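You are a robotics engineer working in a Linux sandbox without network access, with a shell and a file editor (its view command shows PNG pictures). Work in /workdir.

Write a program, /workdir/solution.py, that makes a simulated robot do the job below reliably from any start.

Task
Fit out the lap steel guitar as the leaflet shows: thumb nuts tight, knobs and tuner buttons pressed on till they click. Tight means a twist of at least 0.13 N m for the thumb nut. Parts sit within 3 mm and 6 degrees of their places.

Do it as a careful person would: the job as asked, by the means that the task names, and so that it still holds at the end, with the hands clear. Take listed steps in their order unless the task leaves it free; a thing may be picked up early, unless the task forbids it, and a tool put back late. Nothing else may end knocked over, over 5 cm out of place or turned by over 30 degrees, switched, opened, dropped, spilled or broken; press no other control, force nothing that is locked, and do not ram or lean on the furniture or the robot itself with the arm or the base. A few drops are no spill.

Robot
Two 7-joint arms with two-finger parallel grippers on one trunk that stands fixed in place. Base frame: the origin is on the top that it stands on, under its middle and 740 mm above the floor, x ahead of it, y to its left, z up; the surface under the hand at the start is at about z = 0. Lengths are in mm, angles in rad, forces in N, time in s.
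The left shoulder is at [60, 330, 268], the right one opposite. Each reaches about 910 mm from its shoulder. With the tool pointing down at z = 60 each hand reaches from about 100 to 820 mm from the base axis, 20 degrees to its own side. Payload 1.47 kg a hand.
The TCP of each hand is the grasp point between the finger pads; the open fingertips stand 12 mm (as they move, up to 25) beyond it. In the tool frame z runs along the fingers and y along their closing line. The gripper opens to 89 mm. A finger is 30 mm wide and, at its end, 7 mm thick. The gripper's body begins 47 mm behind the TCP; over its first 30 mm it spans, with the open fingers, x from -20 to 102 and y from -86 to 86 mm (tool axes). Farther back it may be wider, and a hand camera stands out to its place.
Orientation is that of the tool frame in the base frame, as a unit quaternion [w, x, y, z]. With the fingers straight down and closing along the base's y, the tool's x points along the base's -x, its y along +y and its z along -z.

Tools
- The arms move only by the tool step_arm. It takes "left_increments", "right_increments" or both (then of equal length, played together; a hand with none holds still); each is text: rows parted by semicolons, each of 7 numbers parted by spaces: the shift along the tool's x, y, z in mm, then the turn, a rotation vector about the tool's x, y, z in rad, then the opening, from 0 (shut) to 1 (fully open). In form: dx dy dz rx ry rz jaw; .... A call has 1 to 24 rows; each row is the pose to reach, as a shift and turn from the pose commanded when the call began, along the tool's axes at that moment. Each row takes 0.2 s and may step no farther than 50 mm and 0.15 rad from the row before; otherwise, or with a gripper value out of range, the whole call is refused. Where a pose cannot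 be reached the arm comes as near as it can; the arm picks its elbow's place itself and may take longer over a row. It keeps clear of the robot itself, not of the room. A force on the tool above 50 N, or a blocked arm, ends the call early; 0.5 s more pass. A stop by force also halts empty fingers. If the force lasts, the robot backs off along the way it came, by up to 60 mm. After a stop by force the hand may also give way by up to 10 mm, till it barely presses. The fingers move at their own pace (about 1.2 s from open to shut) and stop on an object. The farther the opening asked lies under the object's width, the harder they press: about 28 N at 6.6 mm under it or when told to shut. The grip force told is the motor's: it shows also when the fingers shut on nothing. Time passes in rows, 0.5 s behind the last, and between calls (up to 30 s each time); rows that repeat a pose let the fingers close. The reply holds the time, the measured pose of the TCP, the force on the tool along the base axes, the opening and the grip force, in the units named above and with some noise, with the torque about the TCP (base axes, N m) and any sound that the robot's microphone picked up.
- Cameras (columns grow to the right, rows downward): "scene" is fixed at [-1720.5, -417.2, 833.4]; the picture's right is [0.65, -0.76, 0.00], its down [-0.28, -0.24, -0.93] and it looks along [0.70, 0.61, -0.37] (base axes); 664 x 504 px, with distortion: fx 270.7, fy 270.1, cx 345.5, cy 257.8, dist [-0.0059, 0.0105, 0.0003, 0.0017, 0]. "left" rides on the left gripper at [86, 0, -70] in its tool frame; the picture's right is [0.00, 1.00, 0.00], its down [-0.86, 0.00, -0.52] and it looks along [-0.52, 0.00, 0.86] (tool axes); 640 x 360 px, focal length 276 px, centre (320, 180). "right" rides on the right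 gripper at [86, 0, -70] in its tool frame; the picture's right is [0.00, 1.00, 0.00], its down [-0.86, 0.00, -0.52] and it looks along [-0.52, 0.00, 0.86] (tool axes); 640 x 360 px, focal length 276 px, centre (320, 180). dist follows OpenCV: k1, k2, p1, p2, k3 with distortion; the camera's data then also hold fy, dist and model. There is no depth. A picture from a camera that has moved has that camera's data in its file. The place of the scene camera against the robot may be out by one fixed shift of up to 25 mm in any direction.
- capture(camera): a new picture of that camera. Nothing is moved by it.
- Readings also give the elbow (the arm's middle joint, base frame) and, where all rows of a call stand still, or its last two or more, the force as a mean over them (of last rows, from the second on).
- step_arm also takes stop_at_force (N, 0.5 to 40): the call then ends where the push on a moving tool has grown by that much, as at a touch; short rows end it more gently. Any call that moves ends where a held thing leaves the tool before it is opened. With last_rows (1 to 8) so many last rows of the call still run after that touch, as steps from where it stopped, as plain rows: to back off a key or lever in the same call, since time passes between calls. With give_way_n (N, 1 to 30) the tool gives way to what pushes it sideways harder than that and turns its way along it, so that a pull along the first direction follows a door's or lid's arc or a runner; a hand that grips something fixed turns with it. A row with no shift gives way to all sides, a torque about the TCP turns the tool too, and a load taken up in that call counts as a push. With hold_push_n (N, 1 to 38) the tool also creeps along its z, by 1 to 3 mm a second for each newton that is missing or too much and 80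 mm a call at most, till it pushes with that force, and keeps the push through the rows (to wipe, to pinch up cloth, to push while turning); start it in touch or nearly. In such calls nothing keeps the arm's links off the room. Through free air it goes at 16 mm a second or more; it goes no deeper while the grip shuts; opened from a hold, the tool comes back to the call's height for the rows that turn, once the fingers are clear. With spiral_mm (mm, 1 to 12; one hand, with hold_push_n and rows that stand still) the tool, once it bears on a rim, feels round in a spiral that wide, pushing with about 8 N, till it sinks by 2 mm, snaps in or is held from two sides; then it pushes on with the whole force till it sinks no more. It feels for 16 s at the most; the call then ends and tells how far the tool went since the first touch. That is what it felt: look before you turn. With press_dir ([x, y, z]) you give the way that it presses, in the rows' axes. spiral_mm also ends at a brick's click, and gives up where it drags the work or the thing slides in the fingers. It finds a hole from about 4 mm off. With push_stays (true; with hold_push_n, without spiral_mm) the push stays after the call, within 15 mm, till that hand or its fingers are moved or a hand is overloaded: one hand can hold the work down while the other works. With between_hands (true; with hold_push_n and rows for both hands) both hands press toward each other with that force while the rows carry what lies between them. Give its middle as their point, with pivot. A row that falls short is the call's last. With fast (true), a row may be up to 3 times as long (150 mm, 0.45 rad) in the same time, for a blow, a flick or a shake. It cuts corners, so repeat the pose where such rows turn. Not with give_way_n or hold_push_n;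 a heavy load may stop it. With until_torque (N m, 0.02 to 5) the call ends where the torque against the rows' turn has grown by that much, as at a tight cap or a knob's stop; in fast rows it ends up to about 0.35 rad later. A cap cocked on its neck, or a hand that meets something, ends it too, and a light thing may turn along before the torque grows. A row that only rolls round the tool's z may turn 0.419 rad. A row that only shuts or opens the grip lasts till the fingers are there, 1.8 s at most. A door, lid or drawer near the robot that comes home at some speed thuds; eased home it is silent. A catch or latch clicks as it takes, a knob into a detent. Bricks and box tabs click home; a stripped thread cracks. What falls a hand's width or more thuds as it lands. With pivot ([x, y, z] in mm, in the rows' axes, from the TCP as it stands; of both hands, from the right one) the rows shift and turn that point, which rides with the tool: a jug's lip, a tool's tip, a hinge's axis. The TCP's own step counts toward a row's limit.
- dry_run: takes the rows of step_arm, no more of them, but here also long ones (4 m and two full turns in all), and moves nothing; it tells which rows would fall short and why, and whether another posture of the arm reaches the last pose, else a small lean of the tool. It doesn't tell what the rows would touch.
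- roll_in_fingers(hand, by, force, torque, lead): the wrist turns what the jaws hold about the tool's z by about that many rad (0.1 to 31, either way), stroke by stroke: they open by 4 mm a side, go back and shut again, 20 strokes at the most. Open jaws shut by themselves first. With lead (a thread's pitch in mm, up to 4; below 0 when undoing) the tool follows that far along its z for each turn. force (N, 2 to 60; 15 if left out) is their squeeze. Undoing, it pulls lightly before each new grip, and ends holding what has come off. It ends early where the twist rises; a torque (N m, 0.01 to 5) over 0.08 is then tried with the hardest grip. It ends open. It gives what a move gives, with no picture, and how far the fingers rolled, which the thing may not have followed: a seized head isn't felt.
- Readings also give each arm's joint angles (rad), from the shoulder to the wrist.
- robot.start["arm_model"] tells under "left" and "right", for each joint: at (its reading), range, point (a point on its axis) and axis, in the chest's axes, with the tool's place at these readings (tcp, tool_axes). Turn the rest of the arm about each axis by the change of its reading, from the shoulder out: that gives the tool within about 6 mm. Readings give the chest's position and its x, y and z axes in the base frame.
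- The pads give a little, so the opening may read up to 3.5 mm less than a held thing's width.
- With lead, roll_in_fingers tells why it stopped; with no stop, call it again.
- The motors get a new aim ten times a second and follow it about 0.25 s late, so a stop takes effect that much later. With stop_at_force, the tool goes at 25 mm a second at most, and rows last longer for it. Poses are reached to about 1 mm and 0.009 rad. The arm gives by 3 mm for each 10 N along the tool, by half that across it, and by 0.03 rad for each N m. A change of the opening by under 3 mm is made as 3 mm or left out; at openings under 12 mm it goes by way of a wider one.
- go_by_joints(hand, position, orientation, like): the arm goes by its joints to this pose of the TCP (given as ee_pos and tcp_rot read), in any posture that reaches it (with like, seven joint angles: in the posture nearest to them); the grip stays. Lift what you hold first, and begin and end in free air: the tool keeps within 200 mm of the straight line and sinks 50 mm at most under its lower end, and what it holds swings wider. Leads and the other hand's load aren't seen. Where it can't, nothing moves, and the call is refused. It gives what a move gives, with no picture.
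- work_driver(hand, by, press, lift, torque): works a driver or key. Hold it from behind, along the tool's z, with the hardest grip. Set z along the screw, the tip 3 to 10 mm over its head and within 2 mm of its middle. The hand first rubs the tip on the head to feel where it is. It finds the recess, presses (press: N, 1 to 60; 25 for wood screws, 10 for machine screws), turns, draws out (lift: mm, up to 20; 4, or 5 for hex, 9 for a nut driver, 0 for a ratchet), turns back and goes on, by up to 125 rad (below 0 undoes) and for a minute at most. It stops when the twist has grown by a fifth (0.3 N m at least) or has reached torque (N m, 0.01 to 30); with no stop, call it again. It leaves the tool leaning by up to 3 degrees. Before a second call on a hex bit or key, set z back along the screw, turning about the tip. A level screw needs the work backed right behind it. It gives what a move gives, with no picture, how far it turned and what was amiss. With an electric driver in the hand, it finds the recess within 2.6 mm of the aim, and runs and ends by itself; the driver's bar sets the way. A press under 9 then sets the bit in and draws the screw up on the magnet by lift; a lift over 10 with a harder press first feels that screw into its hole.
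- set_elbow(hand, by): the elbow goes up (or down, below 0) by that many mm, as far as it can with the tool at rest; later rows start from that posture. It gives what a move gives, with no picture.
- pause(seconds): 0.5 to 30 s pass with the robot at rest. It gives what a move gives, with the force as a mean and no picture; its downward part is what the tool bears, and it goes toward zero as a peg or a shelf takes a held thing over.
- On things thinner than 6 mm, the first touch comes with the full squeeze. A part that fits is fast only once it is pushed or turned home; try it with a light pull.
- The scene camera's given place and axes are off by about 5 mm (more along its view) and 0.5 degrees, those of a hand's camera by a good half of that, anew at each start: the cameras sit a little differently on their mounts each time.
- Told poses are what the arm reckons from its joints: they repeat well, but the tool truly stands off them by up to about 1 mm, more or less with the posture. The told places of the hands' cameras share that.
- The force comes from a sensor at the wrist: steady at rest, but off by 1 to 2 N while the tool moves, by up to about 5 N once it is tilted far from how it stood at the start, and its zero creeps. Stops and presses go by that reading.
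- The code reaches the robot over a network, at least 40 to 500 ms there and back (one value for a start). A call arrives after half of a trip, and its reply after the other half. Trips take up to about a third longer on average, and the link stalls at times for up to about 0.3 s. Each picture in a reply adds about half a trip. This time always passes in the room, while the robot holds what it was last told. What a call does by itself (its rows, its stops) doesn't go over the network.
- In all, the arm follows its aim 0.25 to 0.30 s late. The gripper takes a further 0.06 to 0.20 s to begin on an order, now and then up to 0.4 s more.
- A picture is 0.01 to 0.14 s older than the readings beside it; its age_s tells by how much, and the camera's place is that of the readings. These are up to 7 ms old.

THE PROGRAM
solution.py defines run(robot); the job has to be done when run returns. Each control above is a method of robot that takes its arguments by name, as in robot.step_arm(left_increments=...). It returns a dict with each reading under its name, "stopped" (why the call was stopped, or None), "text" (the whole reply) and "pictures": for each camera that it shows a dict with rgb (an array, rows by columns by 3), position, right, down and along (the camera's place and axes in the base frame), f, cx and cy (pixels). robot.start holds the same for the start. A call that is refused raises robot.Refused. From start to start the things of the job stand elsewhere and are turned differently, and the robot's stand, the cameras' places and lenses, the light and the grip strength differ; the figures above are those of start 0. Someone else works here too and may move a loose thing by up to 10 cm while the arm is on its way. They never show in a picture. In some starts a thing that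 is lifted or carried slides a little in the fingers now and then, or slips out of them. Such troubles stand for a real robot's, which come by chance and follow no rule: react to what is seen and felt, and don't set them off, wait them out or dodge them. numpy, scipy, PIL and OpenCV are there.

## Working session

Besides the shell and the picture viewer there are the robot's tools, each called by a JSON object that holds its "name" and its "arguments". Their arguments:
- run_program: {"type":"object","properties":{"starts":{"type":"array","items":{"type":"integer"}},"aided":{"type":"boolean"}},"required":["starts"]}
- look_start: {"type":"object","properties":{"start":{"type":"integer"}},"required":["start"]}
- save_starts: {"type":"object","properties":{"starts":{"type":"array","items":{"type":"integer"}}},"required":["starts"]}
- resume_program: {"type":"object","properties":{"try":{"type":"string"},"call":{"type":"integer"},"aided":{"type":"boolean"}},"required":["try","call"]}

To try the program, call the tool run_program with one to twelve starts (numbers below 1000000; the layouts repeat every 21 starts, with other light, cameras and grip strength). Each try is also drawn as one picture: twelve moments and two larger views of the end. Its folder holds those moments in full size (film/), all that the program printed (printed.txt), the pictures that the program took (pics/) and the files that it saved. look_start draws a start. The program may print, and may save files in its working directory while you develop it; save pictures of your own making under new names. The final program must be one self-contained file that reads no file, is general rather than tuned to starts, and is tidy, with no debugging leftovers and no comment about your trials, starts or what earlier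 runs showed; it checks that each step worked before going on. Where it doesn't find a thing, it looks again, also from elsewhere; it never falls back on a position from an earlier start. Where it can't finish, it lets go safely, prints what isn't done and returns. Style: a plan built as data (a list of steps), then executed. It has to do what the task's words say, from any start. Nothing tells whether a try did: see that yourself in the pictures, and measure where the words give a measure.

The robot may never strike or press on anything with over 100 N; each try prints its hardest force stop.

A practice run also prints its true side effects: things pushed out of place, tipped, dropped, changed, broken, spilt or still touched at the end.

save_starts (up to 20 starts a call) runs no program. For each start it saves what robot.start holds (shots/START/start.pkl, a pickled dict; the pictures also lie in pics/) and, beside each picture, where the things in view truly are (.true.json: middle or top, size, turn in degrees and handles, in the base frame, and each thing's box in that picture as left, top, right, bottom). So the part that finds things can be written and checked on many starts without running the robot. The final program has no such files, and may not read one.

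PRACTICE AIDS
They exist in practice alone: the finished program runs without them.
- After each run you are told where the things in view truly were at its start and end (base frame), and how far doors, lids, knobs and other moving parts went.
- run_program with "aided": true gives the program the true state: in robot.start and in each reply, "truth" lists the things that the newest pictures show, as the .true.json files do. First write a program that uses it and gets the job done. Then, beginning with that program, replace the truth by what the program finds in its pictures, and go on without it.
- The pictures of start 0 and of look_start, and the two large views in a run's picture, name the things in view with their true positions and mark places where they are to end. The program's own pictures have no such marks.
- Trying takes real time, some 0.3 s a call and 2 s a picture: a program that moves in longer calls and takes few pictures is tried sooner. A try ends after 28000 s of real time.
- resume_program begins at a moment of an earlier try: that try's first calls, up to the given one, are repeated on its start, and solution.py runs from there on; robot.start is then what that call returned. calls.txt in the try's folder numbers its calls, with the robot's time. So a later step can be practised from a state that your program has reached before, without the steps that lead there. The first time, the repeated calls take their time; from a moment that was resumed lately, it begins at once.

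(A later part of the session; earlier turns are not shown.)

```bash
cd /workdir; ls; wc -l src/*.py dev.py; cat brief.sh; cat build.sh; tail -30 /tmp/top.log
```

```text
b_base.py
ba.py
body.py
brief.sh
build.sh
cal.pkl
data
dev.py
devshapes.py
edge0.py
geo1.npy
geo1.py
geo2.pkl
geo2.py
kin0.py
layouts.py
lib0.py
mont.py
off.py
pics
pl.py
rect.py
runs
shapes.pkl
shots
solution.py
src
start0
t.py
t_cal.py
t_det.py
t_fit.py
t_plan.py
v
x_stat.py
zoom.py
  257 src/a_geometry.py
  121 src/b_shapes.py
  274 src/c_vision.py
  154 src/d_arm.py
  194 src/e_planner.py
  508 src/f_job.py
   82 dev.py
 1590 total
#!/bin/bash
# the notable lines of a run
grep -E "Trouble|Not done|HIGH|  ! |  ~ |REFUSED|take False|in_place False|start_thread|BUDGET|survey|fitted out|end;|  go |Error|error|find [a-z ]+ [0-9]+ *$" "$1"/printed.txt | grep -v "heard: snap$" | cut -c1-${2:-220}
#!/bin/bash
cd /workdir; cat src/[a-f]_*.py > solution.py
[ "$1" = dev ] && cat dev.py >> solution.py
[ -n "$2" ] && cat "$2" >> solution.py
python3 -c "import solution" && wc -l solution.py
    4 root       0 -20       0      0      0 I   0.0   0.0   0:00.00 kworker/R+
    5 root       0 -20       0      0      0 I   0.0   0.0   0:00.00 kworker/R+
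    6 root       0 -20       0      0      0 I   0.0   0.0   0:00.00 kworker/R+
    7 root       0 -20       0      0      0 I   0.0   0.0   0:00.00 kworker/R+
    8 root       0 -20       0      0      0 I   0.0   0.0   0:00.00 kworker/R+
   10 root       0 -20       0      0      0 I   0.0   0.0   0:00.18 kworker/0+
12:24:31
%Cpu(s):  0.0 us,  2.4 sy,  0.0 ni, 97.6 id,  0.0 wa,  0.0 hi,  0.0 si,  0.0 st 
MiB Mem :   3984.7 total,   3779.2 free,    289.0 used,     80.9 buff/cache     
    1 root      10 -10   65404  13184   9956 S   0.0   0.3   2:50.57 process_a+
    2 root      20   0       0      0      0 S   0.0   0.0   0:00.00 kthreadd
    3 root      20   0       0      0      0 S   0.0   0.0   0:00.00 pool_work+
    4 root       0 -20       0      0      0 I   0.0   0.0   0:00.00 kworker/R+
    5 root       0 -20       0      0      0 I   0.0   0.0   0:00.00 kworker/R+
    6 root       0 -20       0      0      0 I   0.0   0.0   0:00.00 kworker/R+
    7 root       0 -20       0      0      0 I   0.0   0.0   0:00.00 kworker/R+
    8 root       0 -20       0      0      0 I   0.0   0.0   0:00.00 kworker/R+
   10 root       0 -20       0      0      0 I   0.0   0.0   0:00.18 kworker/0+
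12:25:31
%Cpu(s):  0.0 us,  0.0 sy,  0.0 ni,100.0 id,  0.0 wa,  0.0 hi,  0.0 si,  0.0 st 
MiB Mem :   3984.7 total,   3779.2 free,    289.0 used,     80.9 buff/cache     
    1 root      10 -10   65404  13184   9956 S   0.0   0.3   2:50.67 process_a+
    2 root      20   0       0      0      0 S   0.0   0.0   0:00.00 kthreadd
    3 root      20   0       0      0      0 S   0.0   0.0   0:00.00 pool_work+
    4 root       0 -20       0      0      0 I   0.0   0.0   0:00.00 kworker/R+
    5 root       0 -20       0      0      0 I   0.0   0.0   0:00.00 kworker/R+
    6 root       0 -20       0      0      0 I   0.0   0.0   0:00.00 kworker/R+
    7 root       0 -20       0      0      0 I   0.0   0.0   0:00.00 kworker/R+
    8 root       0 -20       0      0      0 I   0.0   0.0   0:00.00 kworker/R+
   10 root       0 -20       0      0      0 I   0.0   0.0   0:00.18 kworker/0+
```

```bash
cd /workdir; cat src/a_geometry.py src/b_shapes.py
```

```text
"""Fits out the lap steel guitar with two arms and their hand cameras.

The job is the list PLAN. Every thing is known by its shape alone: it is found by its colour and placed exactly by
laying its edges over the pictures. Lengths are in mm, forces in N, and angles in degrees unless a name says rad.
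"""
import math
from contextlib import suppress
from dataclasses import dataclass
from functools import lru_cache

import cv2
import numpy as np
from scipy.spatial.transform import Rotation

# ------------------------------------------------------------------------------------------------------- poses

UP = np.array([0.0, 0.0, 1.0])


def frame(axes, place):
    T = np.eye(4)
    T[:3, :3], T[:3, 3] = axes, place
    return T


def pose(x=0, y=0, z=0, yaw=0, pitch=0, roll=0):
    return frame(Rotation.from_euler("ZYX", [yaw, pitch, roll], degrees=True).as_matrix(), [x, y, z])


def inverse(T):
    return frame(T[:3, :3].T, -T[:3, :3].T @ T[:3, 3])


def apply(T, points):
    return np.asarray(points, float) @ T[:3, :3].T + T[:3, 3]


def shifted(T, by):
    return frame(T[:3, :3], T[:3, 3] + by)


def nudged(T, step, about):
    """T after a shift step[:3] and a turn step[3:] (rotation vector, rad) about the given point."""
    turn = Rotation.from_rotvec(step[3:]).as_matrix()
    return frame(turn @ T[:3, :3], turn @ (T[:3, 3] - about) + about + step[:3])


def rotation_rad(T):
    return Rotation.from_matrix(T[:3, :3]).as_rotvec()


def angle_between(a, b):
    return math.degrees(math.acos(np.clip(np.dot(a, b), -1, 1)))


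def yaw_of(T):
    return math.degrees(math.atan2(T[1, 0], T[0, 0]))


def tool_pose(x, y, z, heading, lean=0):
    """Fingers down, with the camera on the side of `heading` and the wrist leaning that way by `lean`."""
    return pose(x, y, z, heading, lean, 180)


# ------------------------------------------------------------------------------------------------------ solids
# A solid is a row: its axes (9), middle (3), half sizes (3) and the radius of its upright corners (1).


def solid(T, size, radius=0):
    return np.r_[T[:3, :3].ravel(), T[:3, 3], np.divide(size, 2), radius][None]


def block(x, y, bottom, top, length, width, radius=0, yaw=0):
    return solid(pose(x, y, (bottom + top) / 2, yaw), [length, width, top - bottom], radius)


def post(x, y, bottom, top, radius):
    return block(x, y, bottom, top, 2 * radius, 2 * radius, radius)


def joined(*groups):
    return np.vstack([np.zeros((0, 16)), *groups])


def placed(T, solids):
    axes = (T[:3, :3] @ solids[:, :9].reshape(-1, 3, 3)).reshape(-1, 9)
    return np.hstack([axes, apply(T, solids[:, 9:12]), solids[:, 12:]])


def swollen(solids, by):
    return solids + np.r_[np.zeros(12), [by] * 4]


def in_solid_axes(solids, points):
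    return (points[None] - solids[:, None, 9:12]) @ solids[:, :9].reshape(-1, 3, 3)


def distances(solids, points):
    """The signed distance from each solid (rows) to each point (columns)."""
    radius = solids[:, 15:]
    x, y, z = np.moveaxis(np.abs(in_solid_axes(solids, points)) - solids[:, None, 12:15], 2, 0)

    def corner(a, b):
        return np.hypot(np.maximum(a, 0), np.maximum(b, 0)) + np.minimum(np.maximum(a, b), 0)

    return corner(corner(x + radius, y + radius) - radius, z)


def clearance(solids, points, limit=30.0):
    """The least distance between the solids and the points, told up to the limit."""
    middle = (points.min(0) + points.max(0)) / 2
    near = distances(solids, middle[None])[:, 0] < np.linalg.norm(points - middle, axis=1).max() + limit
    return float(distances(solids[near], points).min(initial=limit))


def tops(solids):
    return solids[:, 11] + (np.abs(solids[:, 6:9]) * solids[:, 12:15]).sum(1)


def hidden(solids, points, eye, margin=0.5):
    """Which points the solids hide from the eye. Round solids count as eight-sided."""
    sides = np.array([[1, 0, 0], [0, 1, 0], [0, 0, 1], [0.7071, 0.7071, 0], [0.7071, -0.7071, 0]]).T
    slant = (solids[:, 12:14].sum(1) - 2 * solids[:, 15]) * 0.7071 + solids[:, 15]
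    half = np.column_stack([solids[:, 12:15], slant, slant])[:, None] + margin
    start = in_solid_axes(solids, eye[None]) @ sides
    way = in_solid_axes(solids, points) @ sides - start + 1e-9
    a, b = (-half - start) / way, (half - start) / way
    enters, leaves = np.minimum(a, b).max(2), np.maximum(a, b).min(2)
    return ((enters < leaves) & (leaves > 0) & (enters < 1 - 2 / np.linalg.norm(points - eye, axis=1))).any(0)


def skin(solids, most=7, spacing=4.0):
    """Points spread over the surfaces of the solids."""
    points = []
    for row in solids:
        half, radius = row[12:15], row[15]
        counts = np.clip(np.ceil(2 * half / spacing).astype(int) + 1, 2, most)
        grid = np.stack(np.meshgrid(*[np.linspace(-1, 1, n) for n in counts]), -1).reshape(-1, 3)
        grid = grid[np.abs(grid).max(1) > 0.999] * half
        over = np.sign(grid[:, :2]) * np.maximum(np.abs(grid[:, :2]) - (half[:2] - radius), 0)
        grid[:, :2] -= over * np.maximum(1 - radius / (np.linalg.norm(over, axis=1, keepdims=True) + 1e-9), 0)
        points.append(grid @ row[:9].reshape(3, 3).T + row[9:12])
    return np.vstack(points)


# ------------------------------------------------------------------------------------------------------- edges
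# An edge point is a row: its place (3), its direction (3), the normals of the two faces that meet there (6),
# whether it shows only on the outline (1), and whether it bounds a dark (1) or a bright (-1) mark, or neither (0).

DARK, BRIGHT = 1, -1


def line(a, b, faces=(UP, UP), outline=0, mark=0, gap=2.5):
    a, b = np.array(a, float), np.array(b, float)
    length = np.linalg.norm(b - a)
    count = max(2, round(length / gap))
    along = 0.06 + 0.88 * (np.arange(count)[:, None] + 0.5) / count
    return np.hstack([a + along * (b - a), np.tile(np.r_[(b - a) / length, *faces, outline, mark], (count, 1))])


def polygon(corners, z, mark=0, gap=2.5):
    """A flat figure that faces up, with its corners counterclockwise."""
    return np.vstack([line([*a, z], [*b, z], mark=mark, gap=gap) for a, b in zip(corners, np.roll(corners, -1, 0))])


def corners_of(x, y, length, width):
    return np.array([[1, -1], [1, 1], [-1, 1], [-1, -1]]) * [length / 2, width / 2] + [x, y]


def stripe(x, z, length, width, mark, gap):
    """The two long sides of a thin line that runs along y."""
    ends = corners_of(x, 0, width, length)
    return np.vstack([line([*ends[i], z], [*ends[i + 1], z], mark=mark, gap=gap) for i in (0, 2)])


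def box(length, width, bottom, top, gap=2.5):
    """The twelve edges of a box; the long ones are sampled more thinly, so that the ends have a say."""
    corners = corners_of(0, 0, length, width)
    normals = [[1, 0, 0], [0, 1, 0], [-1, 0, 0], [0, -1, 0]]
    edges = []
    for i, (a, b) in enumerate(zip(corners, np.roll(corners, -1, 0))):
        step = gap * (1.5 if i % 2 else 0.8)
        edges += [line([*a, top], [*b, top], (normals[i], UP), gap=step),
                  line([*a, bottom], [*b, bottom], (normals[i], -UP), gap=step),
                  line([*a, bottom], [*a, top], (normals[i], normals[i - 1]), outline=1, gap=gap)]
    return np.vstack(edges)


def ring(x, y, z, radius, count=12, faces=((0, 1), (0, 1)), outline=0, mark=0):
    """A level circle; each face's normal is given as (outward, up)."""
    angle = (np.arange(count) + 0.5) * 2 * np.pi / count
    out = np.column_stack([np.cos(angle), np.sin(angle), 0 * angle])
    return np.hstack([[x, y, z] + radius * out, np.cross(UP, out), *[out * a + UP * b for a, b in faces],
                      np.tile([outline, mark], (count, 1))])


def flank(x, y, low, high, gap=1.5, facets=24):
    """The outline of a cone's side between two (radius, height) points."""
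    def out(i):
        return np.array([math.cos(2 * math.pi * i / facets), math.sin(2 * math.pi * i / facets), 0])

    def normal(i):
        return out(i) * (high[1] - low[1]) + UP * (low[0] - high[0])

    return np.vstack([line([x, y, low[1]] + low[0] * out(i), [x, y, high[1]] + high[0] * out(i),
                           (normal(i - 0.5), normal(i + 0.5)), outline=1, gap=gap) for i in range(facets)])


def turned(*profile):
    """The edges of a round part, from its (radius, height) profile, bottom to top."""
    steps = list(zip(profile, profile[1:]))
    normals = [(0, -1)] + [(b[1] - a[1], a[0] - b[0]) for a, b in steps] + [(0, 1)]
    rings = [ring(0, 0, z, r, 32, normals[i:i + 2], outline=0 < i < len(steps)) for i, (r, z) in enumerate(profile)]
    return np.vstack(rings + [flank(0, 0, a, b) for a, b in steps if b[1] - a[1] > 2])


def moved(T, edges):
    turned_vectors = (edges[:, :12].reshape(-1, 3) @ T[:3, :3].T).reshape(-1, 12)
    turned_vectors[:, :3] += T[:3, 3]
    return np.hstack([turned_vectors, edges[:, 12:]])


# -------------------------------------------------------------------------------------------------------- hand

FULL_OPENING = 88.8
FINGER_HALF_WIDTH = 15
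CAMERA = pose(86, 0, -70, 90, 0, -31.15)


def fingertip(opening):
    """How far the fingertips stand beyond the TCP."""
    return math.sqrt(55 ** 2 - (35.5 - (FULL_OPENING - opening) / 2) ** 2) - 30


def finger_solids(opening):
    """The fingers and their links, in the tool frame."""
    tip, solids = fingertip(opening), []
    base = np.array([opening / 2 + 9, tip - 41])
    knuckle = np.array([48 + 0.32 * opening, -38 - 0.36 * opening]) + [-3, 0]
    link, (y, z) = knuckle - base, (knuckle + base) / 2
    for side in (-1, 1):
        solids += [block(0, side * (opening / 2 + 3.5), tip - 11, tip, 2 * FINGER_HALF_WIDTH, 7),
                   block(0, side * (opening / 2 + 6), tip - 44, tip - 11, 2 * FINGER_HALF_WIDTH + 1, 12),
                   solid(pose(0, side * y, z, roll=side * math.degrees(math.atan2(link[1], link[0]))),
                         [19, np.linalg.norm(link) + 20, 20])]
    return joined(*solids)


PALM = joined(block(0, 0, -100, -47, 62, 102, 12), block(0, 0, -165, -100, 76, 102, 25),
              block(-45, 0, -122, -85, 26, 36), solid(pose(92, 0, -83, pitch=-31), [32, 32, 32]),
              block(55, 0, -110, -92, 60, 30), post(0, 0, -270, -165, 41))
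PALM_SKIN = skin(PALM, 5)


@lru_cache(maxsize=None)
def finger_skin(opening):
    return skin(finger_solids(opening), 6, 6.0)


# ------------------------------------------------------------------------------------------------------ shapes
# A part's origin is the middle of its underside and its x runs along it. The body's y runs toward its head.
# A colour is a range of log(red / green), of log(green / blue) and of log(green), each less that of the table.

CREAM = [(-0.30, -0.10), (-0.35, 0.0), (-0.5, 1.0)]
STEEL = [(-0.35, -0.10), (-0.50, -0.05), (-1.0, 1.0)]
BLACK = [(-0.35, -0.08), (-0.50, -0.08), (-3.0, -0.5)]
BRASS = [(-0.15, 0.14), (0.35, 2.0), (-1.0, 1.0)]
MAROON = [(-0.03, 0.45), (-0.45, -0.03), (-2.0, -0.5)]
SLATE = [(-1.2, -0.35), (-0.9, -0.25), (-1.5, 0.3)]
MAHOGANY = [(0.17, 0.50), (0.10, 0.60), (-0.9, 0.3)]


@dataclass(eq=False)
class Shape:
    name: str
    size: tuple
    colour: list
    edges: list
    solids: list
    repeat: int = 180  # the turn about z after which it looks the same; 0 if it is round
    grip_height: float = 0.0  # the fingertips stay this far above its underside
    stand: np.ndarray = None  # the rest that it is laid out on, if any

    def __post_init__(self):
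        self.edges, self.solids = np.vstack(self.edges), joined(*self.solids)
        self.round = self.repeat == 0
        self.middle = np.array([0, 0, self.size[2] / 2])
        cloud = np.random.default_rng(0).uniform(-0.5, 0.5, (3000, 3)) * self.size + self.middle
        self.core = cloud[distances(self.solids, cloud).min(0) < -1.2][:250]
        self.skin = skin(self.solids, 25)
        first, second = (self.edges[:, i:i + 3] @ [0.53, 0.07, 0.85] > 0 for i in (6, 9))
        facing = np.where(self.edges[:, 12] > 0, first != second, first | second)
        self.edges_in_view = facing.sum() * min(1, 200 / max(self.size))


def stand(span, width):
    return joined(block(0, 0, 0, 9, span, 9), *[block(end * span / 2, 0, 0, 12, 10, width) for end in (-1, 1)])


def holes(z, radius, xs, mark=0):
    return [ring(x, 0, z, radius, 12, mark=mark) for x in xs]


def fretboard_edges():
    frets = 212.5 - 578.5 * (1 - 2 ** (-np.arange(22) / 12))
    inlays = [(n, 0) for n in (3, 5, 7, 9, 15, 17, 19)] + [(12, -12.8), (12, 12.8)]
    diamond = np.array([[4.7, 0], [0, 10], [-4.7, 0], [0, -10]])
    return [box(410, 58, 0, 6, 6), *holes(6, 3, (162.5, -147.5), DARK),
            *[stripe(x, 6, 54, 2.3, BRIGHT, 13) for x in frets[1:]],
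            *[polygon(diamond + [(frets[n - 1] + frets[n]) / 2, y], 6, BRIGHT, 6) for n, y in inlays]]


def body_edges():
    side = np.array([(48, -380), (60, -378.4), (71, -372.3), (80, -362), (84, -347), (84, -208), (82.3, -192),
                     (78.8, -176), (63.5, -131), (45.7, -80), (40.6, -63), (37.7, -47), (36.6, -30), (34.2, 230),
                     (36.2, 245), (41.3, 268), (44, 283), (43.5, 355), (42.4, 368), (37.4, 377.5), (27, 380)])
    outline = np.vstack([side, side[::-1] * [-1, 1]])
    edges = [line([*a, z], [*b, z], ([b[1] - a[1], a[0] - b[0], 0], face), outline=1, gap=12)
             for a, b in zip(outline, np.roll(outline, -1, 0)) for z, face in ((39.5, UP), (0, -UP))]
    edges += [ring(x, -363.1, 40, 2, 8, mark=DARK) for x in STRINGS]
    edges += [polygon(corners_of(0, -273, 70.9, 22.7), 40), polygon(corners_of(0, 245, 58.6, 8.5), 40)]
    edges += [line([-15, y, 40], [15, y, 40]) for y in (271, 371)]
    edges += [flank(x, y, (2.55, 46), (2.55, 56), 2.5) for x, y in STUDS]
    for x, y in TUNERS:
        edges += [polygon(corners_of(x, y, 17.9, 20.1), 48), flank(x, y, (2.3, 52), (2.3, 57))]
    for x, y in POTS:
        edges += [flank(x, y, (2.85, 45), (2.85, 52), 2), ring(x, y, 56.2, 1.85, 8)]
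    for x, y in DOWELS:
        edges += [ring(x, y, 40, 2.75, 10, ((1, 0), (1, 0))), ring(x, y, 46, 1.85, 8)]
    return edges


STRINGS = range(-25, 26, 10)
DOWELS = [(0, 195), (0, -115)]
STUDS = [(-30, -337), (30, -337)]
POTS = [(64, -217), (64, -277)]
TUNERS = [(x, y) for x in (28, -28) for y in (357, 321, 285)]

BODY = Shape("body", (168, 760, 40), MAHOGANY, body_edges(),
             [block(0, -277, 0, 40, 168, 206, 35), block(0, 90, 0, 40, 73, 580), block(0, 320, 0, 40, 88, 120, 15),
              *[block(side * 36, -136, 0, 40, 54, 160, yaw=side * 19) for side in (-1, 1)],
              *[block(x, y, 40, 48, 18, 20) for x, y in TUNERS], *[post(x, y, 48, 60, 2.4) for x, y in TUNERS],
              *[post(x, y, 40, 60, 2.6) for x, y in STUDS], *[post(x, y, 40, 56, 2.9) for x, y in POTS],
              *[post(x, y, 40, 46, 2.8) for x, y in DOWELS]], repeat=360)
# The slanted and curved stretches of the outline tell too little about the body's place along its length.
SHARP = (BODY.edges[:, 2] >= 40) | (np.abs(BODY.edges[:, 3:5]).max(1) > 0.9999)
BODY_MARKS = Shape("body", BODY.size, MAHOGANY, [BODY.edges[SHARP]], [BODY.solids], repeat=360)
FRETBOARD = Shape("fretboard", (410, 58, 6), BLACK, fretboard_edges(), [block(0, 0, 0, 6, 410, 58)],
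                  repeat=360, grip_height=1.2, stand=stand(260, 70))
NUT_BAR = Shape("bone nut bar", (58, 8, 23), CREAM,
                [box(57.7, 7.9, 0.4, 22.8), *[stripe(0.96 * x, 23, 6, 1.1, DARK, 2) for x in STRINGS]],
                [block(0, 0, 0, 23, 58, 8)], grip_height=16.5)
PICKUP = Shape("pickup", (70, 22, 29), BLACK, [box(69, 21.2, 0.7, 28.4, 3), *holes(29.3, 2.7, STRINGS, BRIGHT)],
               [block(0, 0, 0, 29, 70, 22)], grip_height=17)
PLATE = Shape("control plate", (104, 28, 4), STEEL, [box(103.7, 27.7, 0.3, 3.9, 3), *holes(4, 3.35, (-30, 30))],
              [block(0, 0, 0, 4, 104, 28)], grip_height=0.7, stand=stand(70, 40))
SURROUND = Shape("pickup surround", (88, 42, 9), CREAM,
                 [box(87.7, 41.6, 0.5, 8.85, 3), polygon(corners_of(0, 0, 71.2, 23.4), 8.9, gap=3)],
                 [block(x, 0, 0, 9, 8.5, 42) for x in (-39.75, 39.75)]
                 + [block(0, y, 0, 9, 88, 9.5) for y in (-16.25, 16.25)], grip_height=2)
BRIDGE = Shape("bridge", (84, 26, 17), STEEL,
               [box(83.5, 25.7, 0.2, 12, 3), *holes(12, 3.1, (-30, 30)), polygon(corners_of(0, 0, 38.4, 9.7), 12)],
               [block(0, 0, 0, 12, 84, 26), block(0, 0, 12, 17, 39, 7)], grip_height=3)
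THUMB_NUT = Shape("thumb nut", (18, 18, 14), BRASS,
                  [turned((9.05, 0.7), (9.05, 12.4), (8.5, 14)), *holes(14, 2.55, [0], DARK)],
                  [post(0, 0, 0, 14, 9)], repeat=0, grip_height=7)
KNOB = Shape("control knob", (23, 23, 18), MAROON, [turned((11.45, 0), (11.5, 14.4), (10, 18))],
             [post(0, 0, 0, 18, 11.5)], repeat=0, grip_height=8)
BUTTON = Shape("tuner button", (16, 16, 19), CREAM, [turned((7.5, 0), (8, 4), (8, 15), (6.05, 19))],
               [post(0, 0, 0, 19, 8)], repeat=0, grip_height=8)

BYSTANDERS = [Shape("packet of strings", (110, 110, 18), SLATE, [box(110, 110, 0, 18, 5)], [block(0, 0, 0, 18, 114, 114)]),
              Shape("tin of wax", (90, 90, 32), STEEL, [ring(0, 0, 31.5, 44.5, 60)], [post(0, 0, 0, 33, 46)], repeat=0)]

ROBOT = joined(*[post(60, y, 0, top, radius) for y in (-330, 330) for top, radius in ((330, 49), (9, 63))],
               post(0, 0, 0, 55, 50), post(0, 0, 55, 85, 42), block(-5, 0, 78, 108, 150, 56), post(0, 0, 108, 500, 25))
TABLE = block(0, 0, -50, 0, 3000, 3000)
BACKDROP = solid(pose(100, 0, 0, pitch=28) @ pose(100, 0, 140), [200, 900, 320])  # room left for the leaflet's easel
```

```bash
cd /workdir; cat src/c_vision.py
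```

```text
# ------------------------------------------------------------------------------------------------------ vision


def sample(image, pixels, method=cv2.INTER_LINEAR):
    return cv2.remap(image, pixels.astype("f4"), None, method)


class View:
    """A picture of a hand camera, prepared for comparing shapes with it."""

    def __init__(self, arm, picture):
        self.arm = arm
        rgb = picture["rgb"].astype("f4")
        self.size = np.array(rgb.shape[1::-1])
        self.focal, self.centre = picture["f"], np.array([picture["cx"], picture["cy"]]) - 0.5
        axes = Rotation.from_matrix(np.array([picture[k] for k in ("right", "down", "along")]).T).as_matrix()
        self.told = frame(axes, picture["position"]) @ inverse(CAMERA)
        self.fingers = finger_solids(arm.opening)
        self.tone = cv2.GaussianBlur(np.sqrt(rgb + 6), (0, 0), 0.6)
        red, green, blue = cv2.split(np.log(cv2.GaussianBlur(rgb, (0, 0), 0.7) + 8))
        self.colour = cv2.merge([red - green, green - blue, green])
        across, down = (cv2.Sobel(self.tone, -1, *order) / 8 for order in ((1, 0), (0, 1)))
        a, b, c = (across ** 2).sum(2), (down ** 2).sum(2), (across * down).sum(2)
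        self.grain = cv2.GaussianBlur(cv2.merge([a - b, 2 * c]) / (a + b + 0.1)[..., None], (0, 0), 1.0)

    @property
    def tool(self):
        return shifted(self.told, -self.arm.camera_bias)

    @property
    def camera(self):
        return self.tool @ self.arm.mount

    def project(self, points):
        local = apply(inverse(self.camera), points)
        return local[..., :2] / np.maximum(local[..., 2:], 1) * self.focal + self.centre

    def pixel_rates(self, points, about):
        """How the pixels of the points move with a shift, and with a turn about the given point: (n, 2, 6)."""
        camera = self.camera
        local = apply(inverse(camera), points)
        shift = (camera[:3, :2].T - (local[:, :2] / local[:, 2:])[..., None] * camera[:3, 2])
        shift *= self.focal / local[:, 2, None, None]
        return np.concatenate([shift, np.cross((points - about)[:, None], shift)], 2)

    def shows(self, points, others):
        """Which points lie in the picture with nothing before them."""
        pixels = self.project(points)
        seen = ((pixels > 6) & (pixels < self.size - 7)).all(1)
        seen[seen] = ~hidden(joined(others, placed(self.tool, self.fingers)), points[seen], self.camera[:3, 3])
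        return seen

    def visible(self, edges, others):
        sight = self.camera[:3, 3] - edges[:, :3]
        first, second = (edges[:, 6:9] * sight).sum(1) > 0, (edges[:, 9:12] * sight).sum(1) > 0
        side_on = np.linalg.norm(np.cross(edges[:, 3:6], sight), axis=1) > 0.2 * np.linalg.norm(sight, axis=1)
        edges = edges[np.where(edges[:, 12] > 0, first != second, first | second) & side_on]
        return edges[self.shows(edges[:, :3], others)]

    def across(self, edges):
        """The pixels of the edge points, and the unit normals of the edges there."""
        pixels = self.project(edges[:, :3])
        way = self.project(edges[:, :3] + 0.1 * edges[:, 3:6]) - pixels
        return pixels, way[:, ::-1] * [-1, 1] / (np.linalg.norm(way, axis=1, keepdims=True) + 1e-12)

    def match(self, edges, reach, about):
        """For each edge point: how far off (px) the picture's edge lies, how clear it is, and the point's rates."""
        if not len(edges):
            return np.zeros(0), np.zeros(0), np.zeros((0, 6))
        pixels, normals = self.across(edges)
        steps = np.arange(-reach - 1, reach + 1.01, 0.25)
        scan = pixels[:, None] + normals[:, None] * steps[:, None]
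        along = normals[:, None, ::-1] * [1, -1]
        profile = sum(sample(self.tone, scan + along * side, cv2.INTER_CUBIC) for side in (-0.7, 0, 0.7)) / 3
        change = profile[:, 6:] - profile[:, :-6]
        slope, steps = np.linalg.norm(change, axis=2), steps[4:-4]
        before, here, after = slope[:, :-2], slope[:, 1:-1], slope[:, 2:]
        peak = (here > before) & (here >= after) & (change[:, 1:-1].sum(2) * edges[:, 13:] >= 0)
        best = np.arange(len(edges)), (peak * here * np.exp(-0.5 * (steps / reach) ** 2)).argmax(1)
        fine = 0.5 * (after[best] - before[best]) / np.maximum(2 * here[best] - before[best] - after[best], 1e-6)
        clear = peak[best] * here[best] ** 2 / (here[best] ** 2 + 0.6 ** 2)
        rates = np.einsum("ni,nij->nj", normals, self.pixel_rates(edges[:, :3], about))
        return steps[best[1]] + 0.25 * np.clip(fine, -1, 1), clear, rates

    def likeness(self, colour):
        """Per pixel, from 0 to 1, how well it agrees with a range of colours told against the table's."""
        low, high = np.array(colour, "f4").T + self.arm.table_colour
        excess = np.maximum(np.maximum(low - self.colour, self.colour - high), 0) / np.float32([0.03, 0.05, 0.15])
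        return np.exp(-0.5 * (excess ** 2).sum(2))

    def uncovered(self, others):
        """Per pixel, 1 where neither the fingers nor the given solids are."""
        mask = np.ones(self.size[::-1], "f4")
        for row in joined(others, placed(self.tool, self.fingers)):
            points = skin(row[None], 5 if row[15] else 3)
            points = points[apply(inverse(self.camera), points)[:, 2] > 10]
            if len(points) > 2:
                cv2.fillConvexPoly(mask, cv2.convexHull(np.int32(self.project(points).round())), 0)
        return mask


def table_colour(views):
    """The colour in which one camera sees the table."""
    grid = np.array([[x, y, 0] for x in range(100, 331, 10) for y in range(-450, 451, 10)], float)
    seen = [sample(view.colour, view.project(grid)[None])[0][view.shows(grid, ROBOT)] for view in views]
    if sum(map(len, seen)) < 100:
        raise Trouble("too little of the table was seen")
    return np.median(np.vstack(seen), 0)


@dataclass
class Sighting:
    pose: np.ndarray
    fit: float = 0.0  # the share of the edges in view that the pictures bear out
    share: float = 0.0  # the number of edge points in view, against those of the whole shape
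    colour: float = 0.0

    @property
    def score(self):
        return self.fit * min(1.0, self.share / 0.5) * min(1.0, 0.5 + self.colour)


SURE = 0.45  # a sighting with a lower score is not believed
SCATTER = np.vstack([np.zeros(6), np.random.default_rng(0).uniform(-2, 2, (1500, 6))])


def edge_weights(miss, clear, reach):
    return clear / (1 + (miss / (0.2 * reach + 0.1)) ** 2) / 0.5 ** 2


def locate(shape, guess, views, others, spread, axes=np.eye(3)):
    """Lays a shape's edges over the views. `spread` tells how far the guess may be off along and about `axes`."""
    spread = np.multiply(spread, [1, 1, 1] + [math.pi / 180] * 3)
    to_world = np.kron(np.eye(2), axes) * spread
    middle = apply(guess, shape.middle)

    agreement, count = np.zeros(len(SCATTER)), 0
    for view in views:
        edges = view.visible(moved(guess, shape.edges), others)
        edges = edges[::len(edges) // 160 + 1]
        if len(edges):
            pixels, (nx, ny) = view.across(edges)[0], view.across(edges)[1].T
            moves = np.moveaxis(view.pixel_rates(edges[:, :3], middle) @ to_world @ SCATTER.T, 2, 0)
            grain = sample(view.grain, pixels + moves)
            agreement += grain[..., 0] @ (nx * nx - ny * ny) + grain[..., 1] @ (2 * nx * ny)
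            count += len(edges)
    if count < 12:
        return Sighting(guess)
    x = SCATTER[np.argmax(agreement / count - 0.004 * (SCATTER ** 2).sum(1))].copy()

    for reach in (3, 2.5, 2, 1.5, 1.5):
        T = nudged(guess, to_world @ x, middle)
        if reach > 2:
            seen = [view.visible(moved(T, shape.edges), others) for view in views]
            seen = [moved(inverse(T), edges) for edges in seen]
        found = [view.match(moved(T, edges), reach, apply(T, shape.middle)) for view, edges in zip(views, seen)]
        miss, clear, rates = (np.concatenate(column) for column in zip(*found))
        rates, step = rates @ to_world, np.zeros(6)
        for _ in range(4):
            weights = edge_weights(miss - rates @ step, clear, reach) * min(1, 60 / (len(miss) + 1))
            step = np.linalg.solve(rates.T @ (weights[:, None] * rates) + np.eye(6), rates.T @ (weights * miss) - x)
        x += step
    T = nudged(guess, to_world @ x, middle)
    fit = (clear * np.exp(-0.5 * ((miss - rates @ step) / 0.7) ** 2)).sum() / max(len(miss), 1)
    return Sighting(T, fit, len(miss) / shape.edges_in_view, colour_match(shape, T, views, others))


def top_layer(shape, T):
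    """Points just under the surface that is up when the shape lies at T."""
    points = apply(T, shape.core)
    return points[np.argsort(-points[:, 2])[:50]]


def colour_match(shape, T, views, others):
    """How well the pictures have the shape's colour where it would be."""
    points, values = top_layer(shape, T), [np.zeros(0)]
    for view in views:
        seen = points[view.shows(points, others)]
        if len(seen):
            values.append(sample(view.likeness(shape.colour), view.project(seen)[None])[0])
    values = np.concatenate(values)
    return values.sum() / max(len(values), 1)


def patches(shape, rest, views, masks, area, count):
    """Where in the area (x0, y0, x1, y1) the colour has the outline of the shape when that lies as `rest`."""
    step = max(1.5, shape.size[0] / 130, shape.size[1] / 130)
    middle = np.r_[apply(rest, shape.middle)[:2], np.median(top_layer(shape, rest)[:, 2])]
    grid = np.stack(np.meshgrid(np.arange(area[0], area[2], step), np.arange(area[1], area[3], step), middle[2] + 2), -1)
    grid = grid[:, :, 0]
    evidence, weight = 0, 0.3
    for view, mask in zip(views, masks):
        pixels = view.project(grid)
        evidence, weight = evidence + sample(view.likeness(shape.colour) * mask, pixels), weight + sample(mask, pixels)
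    evidence = evidence / weight

    length = max(shape.size)
    ticks = np.arange(-(length / 2 + 20) // step, (length / 2 + 20) // step + 2) * step
    ticks -= ticks.mean()
    disc = np.stack(np.meshgrid(ticks, ticks, middle[2]), -1)[:, :, 0]
    gap = distances(placed(shifted(rest, [-middle[0], -middle[1], 0]), shape.solids), disc.reshape(-1, 3)).min(0)
    inside, around = gap < 0, (gap > 4) & (gap < 10 + 2 * step)
    stencil = (inside / inside.sum() - 0.7 * around / around.sum()).reshape(disc.shape[:2]).astype("f4")
    upright = abs(rest[2, 2]) > 0.9
    turns = [0] if shape.round and upright else np.arange(0, 360 if shape is BODY else 180, max(1.5, 250 / length))
    best, yaws = np.full(evidence.shape, -1.0, "f4"), np.zeros(evidence.shape)
    for yaw in turns:
        turn = cv2.getRotationMatrix2D(((len(ticks) - 1) / 2,) * 2, -yaw, 1)
        score = cv2.filter2D(evidence, -1, cv2.warpAffine(stencil, turn, stencil.shape), borderType=cv2.BORDER_CONSTANT)
        yaws[score > best] = yaw
        best = np.maximum(best, score)

    guesses = []
    while len(guesses) < count and best.max() > 0.12:
        row, column = np.unravel_index(best.argmax(), best.shape)
        guess = pose(*grid[row, column, :2], 0, yaws[row, column]) @ shifted(rest, [-middle[0], -middle[1], 0])
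        guesses.append(guess)
        cv2.circle(best, (int(column), int(row)), int(max(10, min(shape.size[:2]) / 2) / step), -1, -1)
    return guesses


def lying_spread(shape, doubt):
    """The spread of a guess for a shape that lies flat and may be off by about `doubt` mm."""
    return [doubt, doubt, 0.05, 0.01, 0.01, 0.01 if shape.round else min(6.0, 120 * doubt / max(shape.size))]


def find(shape, views, others, area, rests, count=1, hints=()):
    """The best sightings of a shape in the area, where it may lie as any of `rests`, or near any of `hints`."""
    masks = [view.uncovered(others) for view in views]
    guesses = [guess for rest in rests for guess in patches(shape, rest, views, masks, area, count + 3)]
    if shape.repeat == 360:
        guesses += [guess @ pose(yaw=180) for guess in guesses]
    sightings = []
    for guess in [*hints, *guesses]:
        sighting = locate(shape, guess, views, others, lying_spread(shape, 2 + max(shape.size) / 80))
        sightings.append(locate(shape, sighting.pose, views, others, lying_spread(shape, 1.5)))
    kept = []
    for sighting in sorted(sightings, key=lambda s: -s.score):
        taken = joined(others, *[placed(other.pose, shape.solids) for other in kept])
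        if len(kept) < count and sighting.score > SURE and clearance(taken, apply(sighting.pose, shape.core)) > -0.5:
            kept.append(sighting)
    return kept


def calibrate(body, T, views, others, doubt):
    """Finds the body and the true place of each camera on its hand together, from views of it from many sides."""
    arms = list({view.arm.side: view.arm for view in views}.values())
    spread = np.r_[[10, 10, 0.02, 1e-5, 1e-5, 0.05], np.tile([3, 3, 5, 0.005, 0.005, 0.005], len(arms))]
    normal, pull = np.diag(spread ** -2.0), np.zeros(len(spread))
    for view in views:
        alone = locate(body, T, [view], others, [doubt] * 3 + [0.1, 0.1, 0.3])
        if alone.fit < 0.3:
            continue
        camera = view.camera
        edges = view.visible(moved(alone.pose, body.edges), others)
        miss, clear, rates = view.match(edges, 1.5, camera[:3, 3])
        weights = edge_weights(miss, clear, 1.5)
        pixels, normals = view.across(edges)
        miss += ((pixels - view.project(apply(T @ inverse(alone.pose), edges[:, :3]))) * normals).sum(1)
        wobble = np.diag([0.3 ** -2] * 3 + [0.001 ** -2] * 3)
        known = rates.T @ (weights[:, None] * rates)
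        keep = wobble @ np.linalg.inv(known + wobble)
        effect, at = np.zeros((6, len(spread))), 6 + 6 * arms.index(view.arm)
        effect[:, :6] = np.eye(6)
        effect[:3, 3:6] = np.cross(np.eye(3), camera[:3, 3] - T[:3, 3]).T
        effect[:, at:at + 6] = -np.kron(np.eye(2), camera[:3, :3])
        normal += effect.T @ keep @ known @ effect
        pull += effect.T @ keep @ rates.T @ (weights * miss)
    step = np.linalg.solve(normal, pull)
    for arm, change in zip(arms, step[6:].reshape(-1, 6)):
        arm.mount = arm.mount @ nudged(np.eye(4), change, np.zeros(3))
    return nudged(T, step[:6], T[:3, 3])
```

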